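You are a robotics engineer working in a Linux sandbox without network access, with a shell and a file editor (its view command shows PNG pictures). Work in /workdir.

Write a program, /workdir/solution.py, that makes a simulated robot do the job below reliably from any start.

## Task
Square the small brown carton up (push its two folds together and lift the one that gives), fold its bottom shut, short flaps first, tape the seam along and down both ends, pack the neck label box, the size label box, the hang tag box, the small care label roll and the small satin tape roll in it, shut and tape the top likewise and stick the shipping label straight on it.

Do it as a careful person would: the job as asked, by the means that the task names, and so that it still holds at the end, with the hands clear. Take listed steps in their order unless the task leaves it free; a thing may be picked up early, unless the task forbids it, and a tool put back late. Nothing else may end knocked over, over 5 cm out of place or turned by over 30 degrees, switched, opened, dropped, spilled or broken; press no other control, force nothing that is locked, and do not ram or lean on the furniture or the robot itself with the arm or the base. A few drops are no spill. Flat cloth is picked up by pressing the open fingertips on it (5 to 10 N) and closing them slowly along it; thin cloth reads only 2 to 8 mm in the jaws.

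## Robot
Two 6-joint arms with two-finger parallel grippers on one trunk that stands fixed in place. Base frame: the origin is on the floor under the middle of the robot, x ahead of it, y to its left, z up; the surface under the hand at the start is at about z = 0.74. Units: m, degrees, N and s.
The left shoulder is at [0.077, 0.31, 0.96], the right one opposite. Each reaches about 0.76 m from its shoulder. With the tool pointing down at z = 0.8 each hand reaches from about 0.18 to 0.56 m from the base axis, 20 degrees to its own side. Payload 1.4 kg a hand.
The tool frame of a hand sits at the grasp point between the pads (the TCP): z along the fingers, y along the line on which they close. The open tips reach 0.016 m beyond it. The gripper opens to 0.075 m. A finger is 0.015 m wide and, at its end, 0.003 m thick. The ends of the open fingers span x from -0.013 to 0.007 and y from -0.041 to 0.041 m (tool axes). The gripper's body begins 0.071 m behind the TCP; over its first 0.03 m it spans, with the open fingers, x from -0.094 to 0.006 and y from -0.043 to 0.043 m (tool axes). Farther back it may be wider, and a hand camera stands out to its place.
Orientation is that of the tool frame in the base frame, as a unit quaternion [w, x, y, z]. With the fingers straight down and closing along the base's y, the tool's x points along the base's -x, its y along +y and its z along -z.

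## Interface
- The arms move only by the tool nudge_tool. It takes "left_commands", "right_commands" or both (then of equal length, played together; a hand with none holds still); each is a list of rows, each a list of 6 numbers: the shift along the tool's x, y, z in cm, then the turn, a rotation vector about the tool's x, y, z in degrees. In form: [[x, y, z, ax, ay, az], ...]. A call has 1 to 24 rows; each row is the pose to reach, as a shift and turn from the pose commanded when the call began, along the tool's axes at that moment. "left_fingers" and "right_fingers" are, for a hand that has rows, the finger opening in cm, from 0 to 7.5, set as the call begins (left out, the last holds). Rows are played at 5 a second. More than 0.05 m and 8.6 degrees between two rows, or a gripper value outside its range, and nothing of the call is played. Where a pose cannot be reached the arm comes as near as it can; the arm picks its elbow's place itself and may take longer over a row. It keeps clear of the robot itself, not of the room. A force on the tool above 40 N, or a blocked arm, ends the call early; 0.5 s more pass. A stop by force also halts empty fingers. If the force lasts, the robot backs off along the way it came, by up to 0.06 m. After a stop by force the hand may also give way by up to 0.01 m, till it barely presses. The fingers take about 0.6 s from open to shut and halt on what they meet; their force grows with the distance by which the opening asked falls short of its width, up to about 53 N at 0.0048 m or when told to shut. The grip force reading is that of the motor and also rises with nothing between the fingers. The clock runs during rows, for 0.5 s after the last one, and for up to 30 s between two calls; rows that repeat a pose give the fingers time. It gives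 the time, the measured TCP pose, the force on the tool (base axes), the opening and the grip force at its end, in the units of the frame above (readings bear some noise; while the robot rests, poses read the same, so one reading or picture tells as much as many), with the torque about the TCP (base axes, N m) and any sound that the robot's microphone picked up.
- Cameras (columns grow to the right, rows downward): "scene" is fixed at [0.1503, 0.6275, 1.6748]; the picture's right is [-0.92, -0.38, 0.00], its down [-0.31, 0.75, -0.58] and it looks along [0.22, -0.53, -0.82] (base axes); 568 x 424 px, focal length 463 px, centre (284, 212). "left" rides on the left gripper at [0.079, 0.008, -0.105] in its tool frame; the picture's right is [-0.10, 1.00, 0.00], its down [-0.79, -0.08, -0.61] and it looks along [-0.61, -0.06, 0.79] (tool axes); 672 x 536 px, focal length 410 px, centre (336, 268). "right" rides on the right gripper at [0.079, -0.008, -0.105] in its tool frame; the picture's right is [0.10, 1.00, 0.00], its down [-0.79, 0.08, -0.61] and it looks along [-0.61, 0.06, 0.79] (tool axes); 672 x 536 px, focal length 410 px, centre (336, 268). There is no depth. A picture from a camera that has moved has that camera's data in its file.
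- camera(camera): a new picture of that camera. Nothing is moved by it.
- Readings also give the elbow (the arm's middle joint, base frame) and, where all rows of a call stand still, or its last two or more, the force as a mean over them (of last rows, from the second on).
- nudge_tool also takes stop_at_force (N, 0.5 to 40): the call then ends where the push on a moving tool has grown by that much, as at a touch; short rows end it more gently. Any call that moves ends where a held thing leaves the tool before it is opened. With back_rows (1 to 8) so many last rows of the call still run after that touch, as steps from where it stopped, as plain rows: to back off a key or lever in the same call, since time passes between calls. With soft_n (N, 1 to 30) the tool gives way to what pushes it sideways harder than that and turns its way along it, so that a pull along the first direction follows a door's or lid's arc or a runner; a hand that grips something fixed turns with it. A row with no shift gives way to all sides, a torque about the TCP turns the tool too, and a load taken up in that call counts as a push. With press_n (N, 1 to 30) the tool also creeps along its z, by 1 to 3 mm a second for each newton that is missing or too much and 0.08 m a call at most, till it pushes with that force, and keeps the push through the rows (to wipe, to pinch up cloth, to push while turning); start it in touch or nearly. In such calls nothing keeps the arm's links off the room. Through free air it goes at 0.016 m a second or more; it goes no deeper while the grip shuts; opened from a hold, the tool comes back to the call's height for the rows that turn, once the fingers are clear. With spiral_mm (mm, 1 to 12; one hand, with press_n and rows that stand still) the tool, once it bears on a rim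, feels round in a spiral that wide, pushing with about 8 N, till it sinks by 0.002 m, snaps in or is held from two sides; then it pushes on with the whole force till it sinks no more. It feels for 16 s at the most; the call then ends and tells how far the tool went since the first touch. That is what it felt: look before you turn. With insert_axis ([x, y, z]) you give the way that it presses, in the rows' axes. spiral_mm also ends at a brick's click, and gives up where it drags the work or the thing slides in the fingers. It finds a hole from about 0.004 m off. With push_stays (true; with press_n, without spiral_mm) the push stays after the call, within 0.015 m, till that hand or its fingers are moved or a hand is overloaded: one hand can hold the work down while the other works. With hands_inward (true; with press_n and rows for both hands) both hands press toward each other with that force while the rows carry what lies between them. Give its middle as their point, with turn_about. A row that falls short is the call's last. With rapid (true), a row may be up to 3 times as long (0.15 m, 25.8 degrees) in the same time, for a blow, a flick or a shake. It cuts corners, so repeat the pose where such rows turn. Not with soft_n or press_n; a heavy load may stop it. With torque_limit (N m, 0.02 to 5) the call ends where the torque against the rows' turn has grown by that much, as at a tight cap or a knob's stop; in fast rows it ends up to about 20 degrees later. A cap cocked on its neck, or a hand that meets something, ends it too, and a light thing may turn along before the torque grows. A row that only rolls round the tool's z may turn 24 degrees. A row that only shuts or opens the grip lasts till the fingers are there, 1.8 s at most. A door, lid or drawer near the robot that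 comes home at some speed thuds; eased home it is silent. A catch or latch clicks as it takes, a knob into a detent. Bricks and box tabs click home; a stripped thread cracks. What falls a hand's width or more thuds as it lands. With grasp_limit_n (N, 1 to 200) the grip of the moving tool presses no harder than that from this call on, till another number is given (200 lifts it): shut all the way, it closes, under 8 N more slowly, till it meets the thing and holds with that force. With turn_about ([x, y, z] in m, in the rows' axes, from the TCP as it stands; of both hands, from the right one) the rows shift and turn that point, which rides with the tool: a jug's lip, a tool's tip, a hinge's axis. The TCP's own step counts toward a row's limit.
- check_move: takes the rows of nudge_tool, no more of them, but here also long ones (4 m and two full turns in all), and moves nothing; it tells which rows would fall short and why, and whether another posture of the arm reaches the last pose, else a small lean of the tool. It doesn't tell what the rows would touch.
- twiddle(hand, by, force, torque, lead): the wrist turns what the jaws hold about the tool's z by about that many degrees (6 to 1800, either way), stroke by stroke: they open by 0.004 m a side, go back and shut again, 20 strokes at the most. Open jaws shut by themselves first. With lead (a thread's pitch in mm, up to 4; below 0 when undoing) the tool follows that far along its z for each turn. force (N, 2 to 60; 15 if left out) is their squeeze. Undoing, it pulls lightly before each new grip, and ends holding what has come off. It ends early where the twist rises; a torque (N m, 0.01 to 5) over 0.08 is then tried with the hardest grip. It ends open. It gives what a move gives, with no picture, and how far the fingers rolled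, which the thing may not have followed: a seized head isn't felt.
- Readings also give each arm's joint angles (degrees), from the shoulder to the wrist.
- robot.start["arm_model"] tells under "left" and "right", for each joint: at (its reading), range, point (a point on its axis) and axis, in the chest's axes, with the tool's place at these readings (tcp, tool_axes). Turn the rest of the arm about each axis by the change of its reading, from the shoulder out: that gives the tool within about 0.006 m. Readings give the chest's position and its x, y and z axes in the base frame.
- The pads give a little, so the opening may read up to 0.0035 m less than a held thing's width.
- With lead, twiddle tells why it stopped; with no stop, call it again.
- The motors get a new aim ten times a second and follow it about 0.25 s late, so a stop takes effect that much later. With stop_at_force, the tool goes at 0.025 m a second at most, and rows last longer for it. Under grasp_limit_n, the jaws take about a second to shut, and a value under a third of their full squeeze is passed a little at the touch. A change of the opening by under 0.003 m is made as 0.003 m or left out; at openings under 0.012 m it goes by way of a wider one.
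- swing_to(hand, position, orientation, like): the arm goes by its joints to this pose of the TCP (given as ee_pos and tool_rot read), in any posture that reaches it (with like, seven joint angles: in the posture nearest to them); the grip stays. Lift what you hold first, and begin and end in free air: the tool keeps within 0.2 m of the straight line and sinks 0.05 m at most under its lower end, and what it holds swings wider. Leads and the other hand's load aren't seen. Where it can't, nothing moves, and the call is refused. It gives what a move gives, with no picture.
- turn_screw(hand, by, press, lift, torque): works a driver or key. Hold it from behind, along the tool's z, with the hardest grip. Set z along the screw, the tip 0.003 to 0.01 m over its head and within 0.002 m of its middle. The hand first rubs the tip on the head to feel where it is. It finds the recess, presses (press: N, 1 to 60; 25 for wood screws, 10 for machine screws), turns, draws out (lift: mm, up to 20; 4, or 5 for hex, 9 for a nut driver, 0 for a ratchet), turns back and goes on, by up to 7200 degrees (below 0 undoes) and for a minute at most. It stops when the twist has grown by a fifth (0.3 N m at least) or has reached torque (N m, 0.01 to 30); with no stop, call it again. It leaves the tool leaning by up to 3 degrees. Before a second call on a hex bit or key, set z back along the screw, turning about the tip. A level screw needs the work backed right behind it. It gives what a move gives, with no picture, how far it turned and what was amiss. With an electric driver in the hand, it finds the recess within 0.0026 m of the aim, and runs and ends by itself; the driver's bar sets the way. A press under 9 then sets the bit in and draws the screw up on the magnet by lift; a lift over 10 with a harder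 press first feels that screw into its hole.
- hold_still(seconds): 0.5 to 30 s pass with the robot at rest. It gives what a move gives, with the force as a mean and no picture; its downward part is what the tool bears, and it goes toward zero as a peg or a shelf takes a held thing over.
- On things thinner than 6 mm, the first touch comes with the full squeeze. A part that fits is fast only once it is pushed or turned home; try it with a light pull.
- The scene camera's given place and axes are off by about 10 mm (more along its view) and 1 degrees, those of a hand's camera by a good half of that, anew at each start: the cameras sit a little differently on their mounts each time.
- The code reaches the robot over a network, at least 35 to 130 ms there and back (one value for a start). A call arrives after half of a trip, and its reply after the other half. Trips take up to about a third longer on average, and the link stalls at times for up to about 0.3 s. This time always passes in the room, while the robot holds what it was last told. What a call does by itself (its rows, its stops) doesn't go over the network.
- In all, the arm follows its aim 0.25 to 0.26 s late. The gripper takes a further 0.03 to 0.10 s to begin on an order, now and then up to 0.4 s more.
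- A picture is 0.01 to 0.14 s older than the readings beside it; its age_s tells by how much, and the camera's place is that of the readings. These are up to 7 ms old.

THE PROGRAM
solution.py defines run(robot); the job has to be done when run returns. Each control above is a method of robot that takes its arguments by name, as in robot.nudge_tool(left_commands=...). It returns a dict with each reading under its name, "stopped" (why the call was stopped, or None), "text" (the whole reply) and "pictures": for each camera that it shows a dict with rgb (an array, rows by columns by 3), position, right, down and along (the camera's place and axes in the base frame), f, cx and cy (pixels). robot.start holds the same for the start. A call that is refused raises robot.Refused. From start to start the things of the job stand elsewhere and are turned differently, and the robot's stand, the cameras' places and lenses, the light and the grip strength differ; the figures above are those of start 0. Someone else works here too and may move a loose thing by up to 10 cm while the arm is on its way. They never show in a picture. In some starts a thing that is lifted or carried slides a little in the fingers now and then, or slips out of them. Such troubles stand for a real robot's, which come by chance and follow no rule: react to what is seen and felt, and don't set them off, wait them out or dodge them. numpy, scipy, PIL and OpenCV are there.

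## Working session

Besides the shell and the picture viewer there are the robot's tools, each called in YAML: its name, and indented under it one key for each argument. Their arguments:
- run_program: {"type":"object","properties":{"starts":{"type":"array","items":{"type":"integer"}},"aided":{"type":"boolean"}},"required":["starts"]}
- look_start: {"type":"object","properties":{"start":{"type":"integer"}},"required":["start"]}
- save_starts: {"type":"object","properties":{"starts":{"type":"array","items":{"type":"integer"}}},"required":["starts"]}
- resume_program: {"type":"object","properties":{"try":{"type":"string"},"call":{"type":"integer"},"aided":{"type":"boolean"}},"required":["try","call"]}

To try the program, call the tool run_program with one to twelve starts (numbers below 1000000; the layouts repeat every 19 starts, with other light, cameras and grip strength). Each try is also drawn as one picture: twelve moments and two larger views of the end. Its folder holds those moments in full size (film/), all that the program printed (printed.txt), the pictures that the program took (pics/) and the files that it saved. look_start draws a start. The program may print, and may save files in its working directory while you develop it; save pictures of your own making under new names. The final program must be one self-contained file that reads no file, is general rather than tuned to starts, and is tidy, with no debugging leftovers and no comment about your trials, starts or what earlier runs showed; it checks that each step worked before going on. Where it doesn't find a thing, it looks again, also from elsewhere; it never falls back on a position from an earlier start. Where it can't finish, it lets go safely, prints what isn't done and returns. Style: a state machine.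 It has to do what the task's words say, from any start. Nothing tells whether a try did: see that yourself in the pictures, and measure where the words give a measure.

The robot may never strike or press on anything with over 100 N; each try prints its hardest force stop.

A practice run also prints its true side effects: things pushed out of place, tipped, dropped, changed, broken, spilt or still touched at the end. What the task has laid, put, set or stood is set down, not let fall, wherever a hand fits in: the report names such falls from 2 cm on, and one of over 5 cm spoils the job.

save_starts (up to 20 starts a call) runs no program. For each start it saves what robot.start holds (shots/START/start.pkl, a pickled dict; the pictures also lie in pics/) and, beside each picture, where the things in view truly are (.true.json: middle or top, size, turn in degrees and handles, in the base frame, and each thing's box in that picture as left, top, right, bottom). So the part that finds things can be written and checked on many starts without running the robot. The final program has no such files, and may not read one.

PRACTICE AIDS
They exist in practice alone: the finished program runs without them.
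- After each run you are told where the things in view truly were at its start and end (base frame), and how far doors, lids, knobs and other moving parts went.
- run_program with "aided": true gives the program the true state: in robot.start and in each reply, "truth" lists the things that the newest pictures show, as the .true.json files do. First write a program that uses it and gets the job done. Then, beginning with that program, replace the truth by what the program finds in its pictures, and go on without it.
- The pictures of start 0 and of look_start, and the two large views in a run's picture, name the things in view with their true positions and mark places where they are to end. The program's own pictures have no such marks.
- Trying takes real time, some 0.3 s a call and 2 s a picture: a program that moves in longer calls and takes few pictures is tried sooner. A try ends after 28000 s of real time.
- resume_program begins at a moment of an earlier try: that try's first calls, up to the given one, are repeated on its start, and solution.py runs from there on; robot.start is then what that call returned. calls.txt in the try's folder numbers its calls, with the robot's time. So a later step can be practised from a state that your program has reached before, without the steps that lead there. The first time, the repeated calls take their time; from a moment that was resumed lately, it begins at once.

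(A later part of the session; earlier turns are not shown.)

```bash
cd /workdir; cat dev/steps.py
```

```text
from ctl import *
TZ=.74
def at(C): return lambda a,b,z:(C@V(a,b,z,1))[:3]
def flat(b):
    c=b.truth['c']; return pose(rot(EZ,c['yaw']),c['centre'][:2]+[TZ])
def grasp_rot(b,h,p,yaw,rounds=False,lift=.05):
    best=None
    for y in (range(-90,91,15) if rounds else (yaw,yaw+180)):
        for pitch in range(-20,46,5):
            for skew in (0,-10,10,-20,20,-30,30):
                R=rot(EZ,y)@rot(EX,skew)@down(0,pitch)
                m=min(b.arm[h].margin(pose(R,p+V(0,0,z))) for z in (0,lift))
                c=abs(pitch)+3*abs(skew)-2*min(m,15)+.05*abs((y+180)%360-180)
                if m>4 and (best is None or c<best[0]): best=(c,R)
    return None if best is None else best[1]
def move_good(b,h,name,to,yaw):
    t=b.truth[name]; rnd='roll' in name; p=V(*t['centre']); p[2]=TZ+.024
    R=grasp_rot(b,h,p,t['yaw'],rnd); T=pose(R,p); k='lf' if h=='left' else 'rf'
    b.jgo(**{h:shift(T,V(0,0,.05)-R[:,2]*.02),k:.075}); b.go(**{h:[shift(T,-R[:,2]*.03),T]},step=.02)
    b.play(**{h:[T]*5,k:0.},grasp_limit_n=15); b.show(name,[h])
    D=pose(rot(EZ,yaw-t['yaw']) if not rnd else np.eye(3),V(0,0,0))@pose(R,V(0,0,0)); D[:3,3]=to[0],to[1],p[2]+.002
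    b.go(**{h:shift(T,V(0,0,.05))}); b.jgo(**{h:shift(D,V(0,0,.05))}); b.go(**{h:D},step=.02)
    b.play(**{h:[D]*2,k:.075},grasp_limit_n=200); b.go(**{h:shift(D,V(0,0,.06))})
def drag(b,C,D,f=7):
    def hands(C,z):
        P=at(C); y=deg(math.atan2(C[1,0],C[0,0]))+90
        return tip(down(y,15,-10),P(-.02,0,z+.001)),tip(down(y,15,10),P(.17,0,z+.003))
    L,R=hands(C,.06); b.jgo(left=L,right=R,lf=0,rf=0)
    L,R=hands(C,.007); b.go(left=L,right=R,step=.02); b.play(left=[L]*3,right=[R]*3,lp=-EZ*f,rp=-EZ*f); b.show('press')
    W=[hands(X,.007) for X in line(C,D,.015,3)]
    b.play(left=[w[0] for w in W],right=[w[1] for w in W]); b.show('dragged')
    L,R=hands(D,.06); b.play(left=[b.goal('left')]*2,right=[b.goal('right')]*2,lp=EZ*0,rp=EZ*0); b.go(left=L,right=R)
def square(b):
    C=flat(b); P=at(C); yaw=b.truth['c']['yaw']+90; A=C[:3,0]
    RL=down(yaw,0,-13); RR=down(yaw,0,-8)
    b.jgo(left=tip(RL,P(-.125,0,.04)),right=tip(RR,P(.28,0,.04)),lf=0,rf=0)
    b.go(left=tip(RL,P(-.125,0,.001)),right=tip(RR,P(.275,0,.001)),step=.012)
    b.go(left=tip(RL,P(-.116,0,.001)),right=tip(RR,P(.267,0,.001)),step=.004,lp=A*3,rp=-A*3)
    b.play(left=[b.goal('left')]*8,right=[b.goal('right')]*8,lp=A*25+V(0,0,-1),rp=-A*25); b.carton('sq',())
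    def arc(t):
        lean=np.interp(t,[7,30,70,130],[-8,0,12,30]); low=np.interp(t,[2,7,30,70],[.008,.006,.010,.016])
        return tip(down(yaw,0,lean),P(.11+.15*math.cos(rad(t))+np.interp(t,[7,30,70,130],[.006,.005,.004,.012]),0,.0035+.15*math.sin(rad(t))-low))
    def fence(t): return tip(down(yaw,0,-np.interp(t,[20,60,100],[13,30,52])),P(-.115,0,.001))
    t0=2
    for th,f in ((8,25),(14,20),(25,8),(50,2),(100,1)):
        ts=np.arange(th,t0,-(1.5 if th<15 else 3.))[::-1]
        b.play(right=[arc(t) for t in ts],left=[fence(t) for t in ts],rp=-A*f,lp=A*f+V(0,0,-1)); b.show(f'th{th}'); t0=th
        b.carton(cams=())
def fork(C,t,d=.04,out=0.,pitch=0):
    yaw=deg(math.atan2(C[1,0],C[0,0]))+90; h=rad(t/2); k=d/2/math.tan(h)-.0035/math.sin(h)-out
    return tip(down(yaw,0,90-t/2)@rot(EY,pitch),at(C)(.11+.15*math.cos(rad(t))-k*math.cos(h),0,.0035+.15*math.sin(rad(t))-k*math.sin(h)))
def clamp(h,p,inward,beta,tau=25,cam=1):
    """open fingertips about p on a wall; tool leans by tau from inward toward the direction pitched beta from straight down"""
    s=1 if h=='left' else -1
    fwd=unit(np.cross(EZ,inward)*s); dn=np.cross(fwd,inward)*-s
    dn=dn if dn[2]<0 else -dn
    u=dn*math.cos(rad(beta))+fwd*math.sin(rad(beta))
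    R=frame(inward*math.cos(rad(tau))+u*math.sin(rad(tau)),u*cam)
    return pose(R,p-R@V(.006 if cam<0 else -.003,0,.017))
def best(b,h,options):
    """options: lists of poses; returns the list with the largest joint margin"""
    return max(options,key=lambda Ts:min(b.arm[h].margin(T) for T in Ts))
def stand_path(b,h,C,th,x1,y1,g,sp,t0=35):
    P=at(C); yaw=deg(math.atan2(C[1,0],C[0,0]))+90
    c,s=math.cos(rad(th)),math.sin(rad(th)); a=.15*c; hz=.0053+.15*s; DEEP=.03
    p0=P(a,-.127+DEEP,hz)
    R=lambda t,y=yaw:rot(EZ,y)@rot(EY,t)@rot(EZ,g)@frame(EX,EY*sp)
    Ts=[tip(R(t0),p0+V(-.06,0,.04)),tip(R(t0),p0+V(-.035,-.01,0)),tip(R(t0),p0),tip(R(t0),p0+V(0,0,.045))]
    for t,z in ((42,.24),(60,.275),(80,.265),(93,.245),(93,.222)):
        u=np.interp(t,[35,80],[0,1]); Ts.append(tip(R(t,yaw*(1-u)),V(p0[0]+(x1-p0[0])*u,p0[1]+(y1-p0[1])*u,TZ+z)))
    Ts.append(shift(Ts[-1],-Ts[-1][:3,2]*.05+V(0,0,.005)))
    return Ts
def stand(b,h='right',x1=.425,y1=-.05):
    Ts=best(b,h,[stand_path(b,h,flat(b),b.truth['c left wall']['now'],x1,y1,g,sp) for g in (20,30,40,50) for sp in (1,-1)])
    print([round(b.arm[h].margin(T)) for T in Ts],Ts[-1][:3,:3].round(2)); k=h[0]+'f'
    b.jgo(**{h:Ts[0],k:.06}); b.go(**{h:Ts[1:3]}); b.carton('before',())
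    b.play(**{h:line(Ts[2],Ts[3],n=4)+[Ts[3]]*2,k:0.}); b.show('pinched',[h]); b.carton('pinched',())
    b.go(**{h:Ts[4:-2]},step=.02,turn=5); b.carton('up',('left',)); b.show('up',[h])
    b.go(**{h:Ts[-2]},step=.01); b.carton('down',()); b.show('down',[h])
    b.play(**{h:[Ts[-2]]*3,k:.04}); b.go(**{h:Ts[-1]}); b.carton('free',('left','scene'))
from geo import carton_boxes, clear, arms_gap, draw
def upK(x,y,psi): return pose(rot(EZ,psi)@np.column_stack([-EY,-EZ,EX]),V(x,y,TZ+.127))
def standing(b):
    c=b.truth['c']; th=next(b.truth[k]['now'] for k in ('c left wall','c right wall') if k in b.seen); psi=c['yaw']+90
    p=V(*c['centre'])+rot(EZ,psi)@V(.00175+.075*math.sin(rad(th)),-.075*math.cos(rad(th)),0)
    return p[0],p[1],psi,th
def pinch_pose(h,x,y,psi,th,pitch,depth=.028,along=0.):
    T,half=carton_boxes(upK(x,y,psi),th)[h[0]+'b']; yaw=psi+th-90
    return tip(down(yaw,pitch),T[:3,3]+EZ*(half[1]-depth)+rot(EZ,yaw)@V(along,0,0))
def pinches(s,pitch=35): return {h:pinch_pose(h,*s,pitch) for h in SIDES}
def shear(b,states,pitch=35):
    W=[]
    for s0,s1 in zip(states,states[1:]):
        s0,s1=np.array(s0),np.array(s1); d=np.abs(s1-s0); n=int(max(1,d[0]/.02,d[1]/.02,d[2]/5,abs((s1-s0)[2:].sum())/5))+1
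        W+=[pinches(s0+(s1-s0)*(i+1)/n,pitch) for i in range(n)]
    b.play(left=[w['left'] for w in W],right=[w['right'] for w in W])
def grab(b,s):
    P=pinches(s); b.go(**P,step=.015); b.play(left=[P['left']]*4,right=[P['right']]*4,lf=0,rf=0)
def loose(b,w=.04): b.play(left=[b.goal('left')]*3,right=[b.goal('right')]*3,lf=w,rf=w)
from plan import travel, balls, box_gaps, ball_gap, ROOM
def things(b):
    out={}
    for k,t in b.truth.items():
        if 'size' in t and 'centre' in t and k!='c':
            out[k]=(pose(rot(EZ,t['yaw']),t['centre']),V(*t['size'])/2)
    out['feeder']=(pose(rot(EZ,2),V(.7,-.318,.777)),V(.07,.06,.038))
    out['board']=(pose(np.eye(3),V(.76,0,.9)),V(.1,.25,.16))
    return out
def lump(s,top=.254): return {'carton':(pose(rot(EZ,s[2]),V(s[0],s[1],TZ+top/2)),V(.075*math.sin(rad(s[3]))+.004,.114+.075*abs(math.cos(rad(s[3]))),top/2))}
def short_tip(h,s,phi,lean=18,d=.055,c=-.04,off=.004):
    sg=1 if h=='left' else -1; f=rad(phi); Rz=rot(EZ,s[2])
    p=V(s[0],s[1],TZ+.127+.0465)+Rz@V(c,sg*(.11175-d*math.sin(f)+off*math.cos(f)),d*math.cos(f)+off*math.sin(f))
    return tip(down(s[2],0,-sg*lean),p)
def shorts(b,s,a0,a1,step=7,**k):
    A=np.linspace(a0,a1,2+int(abs(a1-a0)/step))[1:]
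    b.play(**{h:[short_tip(h,s,a,**k) for a in A] for h in SIDES})
def flaps(b,tag=''):
    print(f'#{b.calls} {tag} t={b.t}',b.truth['c']['centre'],b.truth['c']['yaw'],b.truth['c']['tilt'],' '.join(f"{k.split()[1][0]+k.split()[2][0]}={b.truth[k]['now']:.1f}" for k in sorted(b.seen) if 'now' in b.truth[k]))
from plan import solve, turns, leans, rate, pair
def long_tip(s,side,phi,a=0.,d=.055,off=.004):
    f=rad(phi)
    return V(s[0],s[1],TZ+.127+.0505)+rot(EZ,s[2])@V(side*(.07675-d*math.sin(f)+off*math.cos(f)),-a,d*math.cos(f)+off*math.sin(f))
def longs(b,s,top=95,sf=85):
    side={'left':1,'right':-1}; aa={'left':-.002,'right':.002}
    A=[-18,0,30,60,90]
    R=pair(b,leans(-EZ,60),{h:[long_tip(s,side[h],a,aa[h]) for a in A] for h in SIDES},[carton_boxes(upK(*s[:3]),s[3],{'lb':sf,'rb':sf,'fb':max(a,0)+5,'bb':max(a,0)+5}) for a in A],cost=lambda h,R:1+R[:,2,2])
    P=lambda a:{h:tip(R[h],long_tip(s,side[h],a,aa[h])) for h in SIDES}
    travel(b,{**things(b),**carton_boxes(upK(*s[:3]),s[3],{'lb':sf,'rb':sf})},**P(-18),lf=0,rf=0); flaps(b,'beside')
    def sweep(a0,a1,step=7):
        W=[P(a) for a in np.linspace(a0,a1,2+int(abs(a1-a0)/step))[1:]]; b.play(**{h:[w[h] for w in W] for h in SIDES})
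    return sweep
STRADDLE=[(.045,.045,40,0),(.045,.015,40,0),(.045,-.013,40,6),(.015,-.013,38,24),(-.015,-.013,31,45),(-.036,-.013,19,72),(-.044,-.017,9,92)]
def straddle(s,c,z,p,lam=15,sp=1,a=.06,w=.075,z0=TZ+.127+.0505):
    Rz=rot(EZ,s[2]); R0=Rz@rot(EY,-p); R=R0@rot(EX,-lam)@frame(-EZ,-EY*sp)
    return tip(R,V(s[0],s[1],z0)+Rz@V(c,a,z)+R0@EX*(w/2+.0015))
def flap_tip(s,name,phi,along=0.,d=.06,off=.004,z0=TZ+.127):
    """point on the outside of a flap and its inward normal; name in l r f b"""
    o={'l':EY,'r':-EY,'f':-EX,'b':EX}[name]; f=rad(phi); Rz=rot(EZ,s[2]); short=name in 'lr'
    hinge=o*(.11175 if short else .07675)+EZ*(.0465 if short else .0505)+(EX if short else -EY)*along
    u=-o*math.sin(f)+EZ*math.cos(f); n=-o*math.cos(f)-EZ*math.sin(f)
    return V(s[0],s[1],z0)+Rz@(hinge+u*d-n*off),Rz@n
def folder(b,s,names,angles,others,alongs=(0,0),d=.06,torque=.2,z0=TZ+.127,most=55):
    N=dict(zip(SIDES,names)); AL=dict(zip(SIDES,alongs)); K=upK(*s[:3]); K[2,3]=z0
    bx=lambda a:carton_boxes(K,90,{**others,**{n+'b':max(a,others.get(n+'b',0))+4 for n in names}})
    R=pair(b,leans(-EZ,most,11,15),{h:[flap_tip(s,N[h],a,AL[h],d,z0=z0)[0] for a in angles] for h in SIDES},[bx(a) for a in angles],cost=lambda h,R:2*(1+R[:,2,2]))
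    P=lambda a:{h:tip(R[h],flap_tip(s,N[h],a,AL[h],d,z0=z0)[0]) for h in SIDES}
    travel(b,{**things(b),**bx(0)},**P(angles[0]),lf=0,rf=0); flaps(b,'beside')
    def sweep(a0,a1,step=6,torque=torque,rest=0):
        A=np.linspace(a0,a1,2+int(abs(a1-a0)/step))[1:]; W=[P(a) for a in A]
        F={h:[flap_tip(s,N[h],a)[1]*torque/d*np.clip((a-rest)/15,0,1) for a in A] for h in SIDES}
        b.play(**{h:[w[h] for w in W] for h in SIDES},lp=F['left'],rp=F['right'])
    return sweep
def force(b,h):
    a=b.arm[h]; qc=ik(h,a.cmd); e=qc-b.q[h]; e=e-a.band(b.q[h])*a.dir
    J=jac(h,b.q[h]+a.off); v=b.T[h][:3,2]*.017; Jt=J[:3]+np.cross(J[3:].T,v).T
    w=1/(KP*a.band(b.q[h])); return np.linalg.lstsq(Jt.T*w[:,None],rad(e)*KP*w,rcond=None)[0]
def lag(b,hands=SIDES): print('   ',[(force(b,h).round(1),((b.T[h]-b.goal(h))[:3,3]*1000).round()) for h in hands])
def pick(b,h,Rs,tips,boxes,others=None,w=0,cost=None,wo=0):
    R,q,m,g=rate(b.arm[h],Rs,tips,boxes,w); G=np.full(len(q),.04); o=SIDES[h=='left']
    for k,T in enumerate(others or []):
        if T is None: continue
        Y,ry=balls(b.arm[o],b.arm[o].ik(T),wo); G=np.minimum(G,ball_gap(*balls(b.arm[h],q[:,k],w),Y[0],ry))
    i=np.argmax(np.minimum(m,25)/25+np.minimum(g,.012)/.006+G/.015-(cost(R) if cost else 0))
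    print('pick',h,R[i][:,2].round(2),R[i][:,0].round(2),round(m[i]),round(g[i]*1000),round(G[i]*1000)); return R[i]
def local(s,X,Y,Z,z0=TZ+.127): return V(s[0],s[1],z0)+rot(EZ,s[2])@V(X,Y,Z)
def bridge(s,up,X=-.022,lean=37,z0=TZ+.127):
    l=rad(lean); return tip(rot(EZ,s[2])@rot(EY,-np.interp(up,[0,.05],[2,10]))@frame(V(0,math.sin(l),-math.cos(l)),EY),local(s,X,.058,.0465+up,z0))
def shut(b,s,z0=TZ+.127,e='b'):
    K=upK(*s[:3]); K[2,3]=z0; bx=lambda sf,bk,fr:carton_boxes(K,90,{'lb':sf,'rb':sf,'bb':bk,'fb':fr})
    D=lambda a:np.interp(a,[0,45,92],[.068,.056,.054]); away=lambda n:lambda R:4*np.abs(R[:,:,2]@flap_tip(s,n,0)[1]-.6)+(1+R[:,2,2])
    A=[-20,0,25,50,92]; H=ramp(s,'l',103,31,6,-.017,z0=z0); H1=shift(ramp(s,'l',103,31,14,-.025,z0=z0),EZ*.06); b.go(right=H,step=.01,rp=-EZ*3.5); flaps(b,'bridge'); lag(b)
    RL=pick(b,'left',leans(-EZ,66,11,15),[flap_tip(s,'b',a,0,D(a),z0=z0)[0] for a in A],[bx(95,max(a,0)+4,0) for a in A],[H,H,H,H,None],cost=away('b'))
    PL=lambda a:tip(RL,flap_tip(s,'b',a,0,D(a),z0=z0)[0])
    print('bridge margin',b.arm['right'].margin(H),b.arm['right'].margin(H1),clear(b.arm['right'],b.arm['right'].ik(H),0,bx(95,45,0)))
    travel(b,{**things(b),**bx(65,0,0)},left=PL(-20),lf=0); flaps(b,'beside')
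    def sweep(h,P,n,a0,a1,hold,share):
        A=np.linspace(a0,a1,2+int(abs(a1-a0)/6))[1:]; o=SIDES[h=='left']
        F=[flap_tip(s,n,a)[1]*np.interp(a,[0,18],[0,.3])/D(a) for a in A]
        b.play(**{h:[P(a) for a in A],h[0]+'p':F,o:[b.goal(o)],o[0]+'p':[-EZ*hold-f*V(1,1,0)*share for f in F]}); flaps(b,f'{n}{a1}'); lag(b)
    for a0,a1 in ((-20,15),(15,32),(32,48)): sweep('left',PL,'b',a0,a1,3.5,.3)
    b.pic('scene'); W=np.linspace(48,62,4)[1:]; b.play(right=line(H,H1,n=3),left=[PL(a) for a in W],rp=[EZ*0],lp=flap_tip(s,'b',62)[1]*5); flaps(b,'up'); lag(b)
    if b.truth['c back bottom flap']['now']<25 and b.calls>1 and not os.environ.get('DRY'): return
    A=[-20,0,30,60,92]; RR=pick(b,'right',leans(-EZ,66,11,15),[flap_tip(s,'f',a,0,D(a),z0=z0)[0] for a in A],[bx(92,92,max(a,0)+4) for a in A],[PL(93)]*5,cost=away('f'))
    PR=lambda a:tip(RR,flap_tip(s,'f',a,0,D(a),z0=z0)[0])
    travel(b,{**things(b),**bx(85,60,0)},right=PR(-20)); flaps(b,'round')
    sweep('left',PL,'b',62,93,0,0)
    for a0,a1 in ((-20,30),(30,60),(60,93)): sweep('right',PR,'f',a0,a1,8,.5)
    b.wait(7); flaps(b,'held'); b.pic('scene')
    A=np.linspace(93,30,7)[1:]; b.play(left=[PL(a) for a in A],right=[PR(a) for a in A],lp=[EZ*0],rp=[EZ*0]); flaps(b,'free')
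def ramp(s,n,a,lean=30,pitch=None,X=None,e=.021,z0=TZ+.127):
    sg=1 if n=='l' else -1; l=rad(lean)
    R=rot(EZ,s[2])@rot(EY,-pitch)@frame(V(0,sg*math.sin(l),-math.cos(l)),EY*sg); a0=43+lean
    p=flap_tip(s,n,min(a,a0),X,.0765,.002,z0)[0]-R@(V(-.003,0,.017)+e*V(-.677,0,-.736))
    if a>a0: p=p+flap_tip(s,n,a,X,.0765-e,.002,z0)[0]-flap_tip(s,n,a0,X,.0765-e,.002,z0)[0]
    return pose(R,p)
def ramp_force(s,n,a,tq=.22):
    g=np.interp(a,[0,60,90],[14,20,0]); n0=flap_tip(s,n,0)[1]
    return (n0*math.sin(rad(g))-EZ*math.cos(rad(g)))*np.interp(a,[0,20,45,110],[2.5,5,3.5,3.5])*tq/.22
def shortflaps(b,s,z0=TZ+.127,top=112):
    K=upK(*s[:3]); K[2,3]=z0; bx=lambda l,r:carton_boxes(K,90,{'lb':l,'rb':r,**{k+'t':90*(z0<.8) for k in 'lrfb'}}); arm=b.arm['right']
    for n in 'rl':
        if n=='r': P=lambda a:ramp(s,n,a,26,np.interp(a,[0,100],[24,12]),.01,z0=z0); end=top
        else: P=lambda a:ramp(s,n,a,np.interp(a,[60,92],[30,37]),np.interp(a,[0,80],[18,3]),np.interp(a,[0,1],[-.02,-.02]),z0=z0); end=98
        B=bx(0,0 if n=='r' else 62)
        print([(round(arm.margin(P(a))),clear(arm,arm.ik(P(a)),0,bx(*((0,a) if n=='r' else (a,90))),.004)) for a in (0,40,70,end)])
        travel(b,{**things(b),**B},right=shift(P(0),EZ*.018),rf=0); flaps(b,'above'); b.go(right=P(0),step=.009,rp=-EZ*2); flaps(b,'on'); lag(b,['right'])
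        for a0,a1 in ((0,18),(18,40),(40,70),(70,end)):
            W=np.linspace(a0,a1,2+int((a1-a0)/7))[1:]
            b.play(right=[P(a) for a in W],rp=[ramp_force(s,n,a)*(1.7 if n=='l' and a>75 else 1) for a in W]); flaps(b,f'{n}{a1}'); lag(b,['right'])
        if n=='r':
            b.wait(3); b.play(right=[P(a) for a in (100,88,76,64,52,40)],rp=[EZ*0]); flaps(b,'free'); s=standing(b)

def ramp2(s,n,a,lean,pitch,along,e=.021,z0=TZ+.127):
    o={'l':EY,'r':-EY,'f':-EX,'b':EX}[n]; fw=EX if n in 'lr' else -EY; l=rad(lean)
    R=rot(np.cross(-EZ,fw),pitch)@frame(o*math.sin(l)-EZ*math.cos(l),o); side=-np.sign(R[2,1])*min(1,pitch/10)
    d=V(-.677,.13*side,-.736); c=V(-.003,.003*side,.017)+e*d; w=R@d; a0=90-deg(math.atan2(w[2],-w@o)); R=rot(EZ,s[2])@R
    p=flap_tip(s,n,min(a,a0),along,.0765,.002,z0)[0]-R@c
    if a>a0: k=.0765-e*math.hypot(w[2],w@o); p=p+flap_tip(s,n,a,along,k,.002,z0)[0]-flap_tip(s,n,a0,along,k,.002,z0)[0]
    return pose(R,p)
def long_force(s,n,a):
    g=np.interp(a,[0,50,90],[18,22,0]); n0=flap_tip(s,n,0)[1]
    return (n0*math.sin(rad(g))-EZ*math.cos(rad(g)))*np.interp(a,[0,14,40,70,93],[4,8.5,5.5,5.5,7])
def shut2(b,s,z0=TZ+.127,AL=-.085):
    K=upK(*s[:3]); K[2,3]=z0; bx=lambda sf,bk,fr:carton_boxes(K,90,{'lb':sf,'rb':sf,'bb':bk,'fb':fr}); arm=b.arm['left']
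    H=ramp(s,'l',101,31,6,-.017,z0=z0); H1=shift(ramp(s,'l',103,31,20,-.04,z0=z0),EZ*.09+rot(EZ,s[2])@V(0,-.03,0)); b.go(right=H,step=.01,rp=-EZ*3.5); flaps(b,'bridge')
    for n in 'bf':
        P=lambda a:ramp2(s,n,a,17,np.interp(a,[0,60],[40,40]),AL if n=='b' else -.04,z0=z0)
        B=lambda a:bx(95,a,0) if n=='b' else bx(88,55,a)
        print([(round(arm.margin(P(a))),clear(arm,arm.ik(P(a)),0,B(a),.005),round(1000*arms_gap(arm,arm.ik(P(a)),0,b.arm['right'],b.arm['right'].aim,0))) for a in (-5,25,48,70,92)])
        a0=round(b.truth[f"c {'back' if n=='b' else 'front'} bottom flap"]['now'])
        travel(b,{**things(b),**B(a0)},left=shift(P(a0),EZ*.018),lf=0); b.go(left=P(a0),step=.009,lp=-EZ*3); flaps(b,'on'); lag(b)
        for a0,a1 in ((a0,15),(15,30),(30,46),(46,62),(62,93)):
            W=np.linspace(a0,a1,2+int((a1-a0)/7))[1:]; extra=dict(right=line(H,H1,n=3),rp=[EZ*0]) if (n,a0)==('b',46) else {}
            b.play(left=[P(a) for a in W],lp=[long_force(s,n,a) for a in W],**extra); flaps(b,f'{n}{a1}'); lag(b)
            if a1==46 and b.truth[f"c {'back' if n=='b' else 'front'} bottom flap"]['now']<20 and not os.environ.get('DRY'): return
        if n=='b': travel(b,{**things(b),**B(90)},right=pose(down(-10,30),V(.42,-.33,.98)))
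        b.wait(4); b.play(left=[P(a) for a in (82,70,58,46,36)],lp=[EZ*0]); flaps(b,'free'); s=standing(b); K=upK(*s[:3]); K[2,3]=z0
def straddle2(s,X,Y,Z,pitch=40,z0=TZ+.127,w=.075):
    """open left gripper across the seam; X is the place of the front fingertip"""
    return tip(down(s[2]-90,pitch),local(s,X+w/2+.0015,Y,.0505+Z,z0))
def shut3(b,s,z0=TZ+.127,AL=-.07):
    K=upK(*s[:3]); K[2,3]=z0; bx=lambda sf,bk,fr:carton_boxes(K,90,{'lb':sf,'rb':sf,'bb':bk,'fb':fr}); arm=b.arm['left']; ra=b.arm['right']
    H=tip(rot(EZ,s[2])@rot(EY,-38)@rot(EX,30)@down(),local(s,.035,-.09,.0535,z0))
    print(ra.margin(H),clear(ra,ra.ik(H),0,bx(90,90,0)),clear(ra,ra.ik(H),0,bx(90,90,50)))
    travel(b,{**things(b),**bx(90,88,0)},right=shift(H,EZ*.025)); b.go(right=H,step=.008); b.play(right=[H]*2,rp=-EZ*8); flaps(b,'anchor'); lag(b)
    b.go(left=shift(b.goal('left'),EZ*.04),lp=[EZ*0]); flaps(b,'off'); s=standing(b); K=upK(*s[:3]); K[2,3]=z0
    n='f'; P=lambda a:ramp2(s,n,a,17,40,AL,z0=z0); B=lambda a:bx(90,90,a)
    print([(round(arm.margin(P(a))),clear(arm,arm.ik(P(a)),0,B(a),.005),round(1000*arms_gap(arm,arm.ik(P(a)),0,ra,ra.aim,0))) for a in (-5,25,48,70,92)])
    travel(b,{**things(b),**B(0)},left=shift(P(0),EZ*.018),lf=0); b.go(left=P(0),step=.009,lp=-EZ*3); flaps(b,'on'); lag(b)
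    for a0,a1 in ((0,20),(20,46),(46,93)):
        W=np.linspace(a0,a1,2+int((a1-a0)/7))[1:]
        b.play(left=[P(a) for a in W],lp=[long_force(s,n,a) for a in W]); flaps(b,f'{n}{a1}'); lag(b)
    b.wait(4); b.play(left=[P(a) for a in (82,70,58,46,36)],lp=[EZ*0]); flaps(b,'free'); s=standing(b); K=upK(*s[:3]); K[2,3]=z0
    d=.0378; S=lambda a:straddle2(s,-.07675+d*math.sin(rad(a))-.003*math.cos(rad(a)),.03,d*math.cos(rad(a))+.003*math.sin(rad(a)),z0=z0)
    print([(round(arm.margin(S(a))),clear(arm,arm.ik(S(a)),.075,B(max(a,52)),.005),round(1000*arms_gap(arm,arm.ik(S(a)),.075,ra,ra.aim,0))) for a in (35,50,70,90)])
    travel(b,{**things(b),**B(48)},left=shift(S(45),EZ*.02),lf=.075); W=np.linspace(45,90,7)
    b.play(left=[S(a) for a in W],lp=[flap_tip(s,'f',a)[1]*np.interp(a,[45,90],[1,9]) for a in W]); flaps(b,'straddle'); lag(b)
    b.play(left=[S(90)]*3,lp=-EZ*14,right=line(H,shift(H,EZ*.04),n=3),rp=[EZ*0]); flaps(b,'alone'); lag(b); b.pic('left')
```

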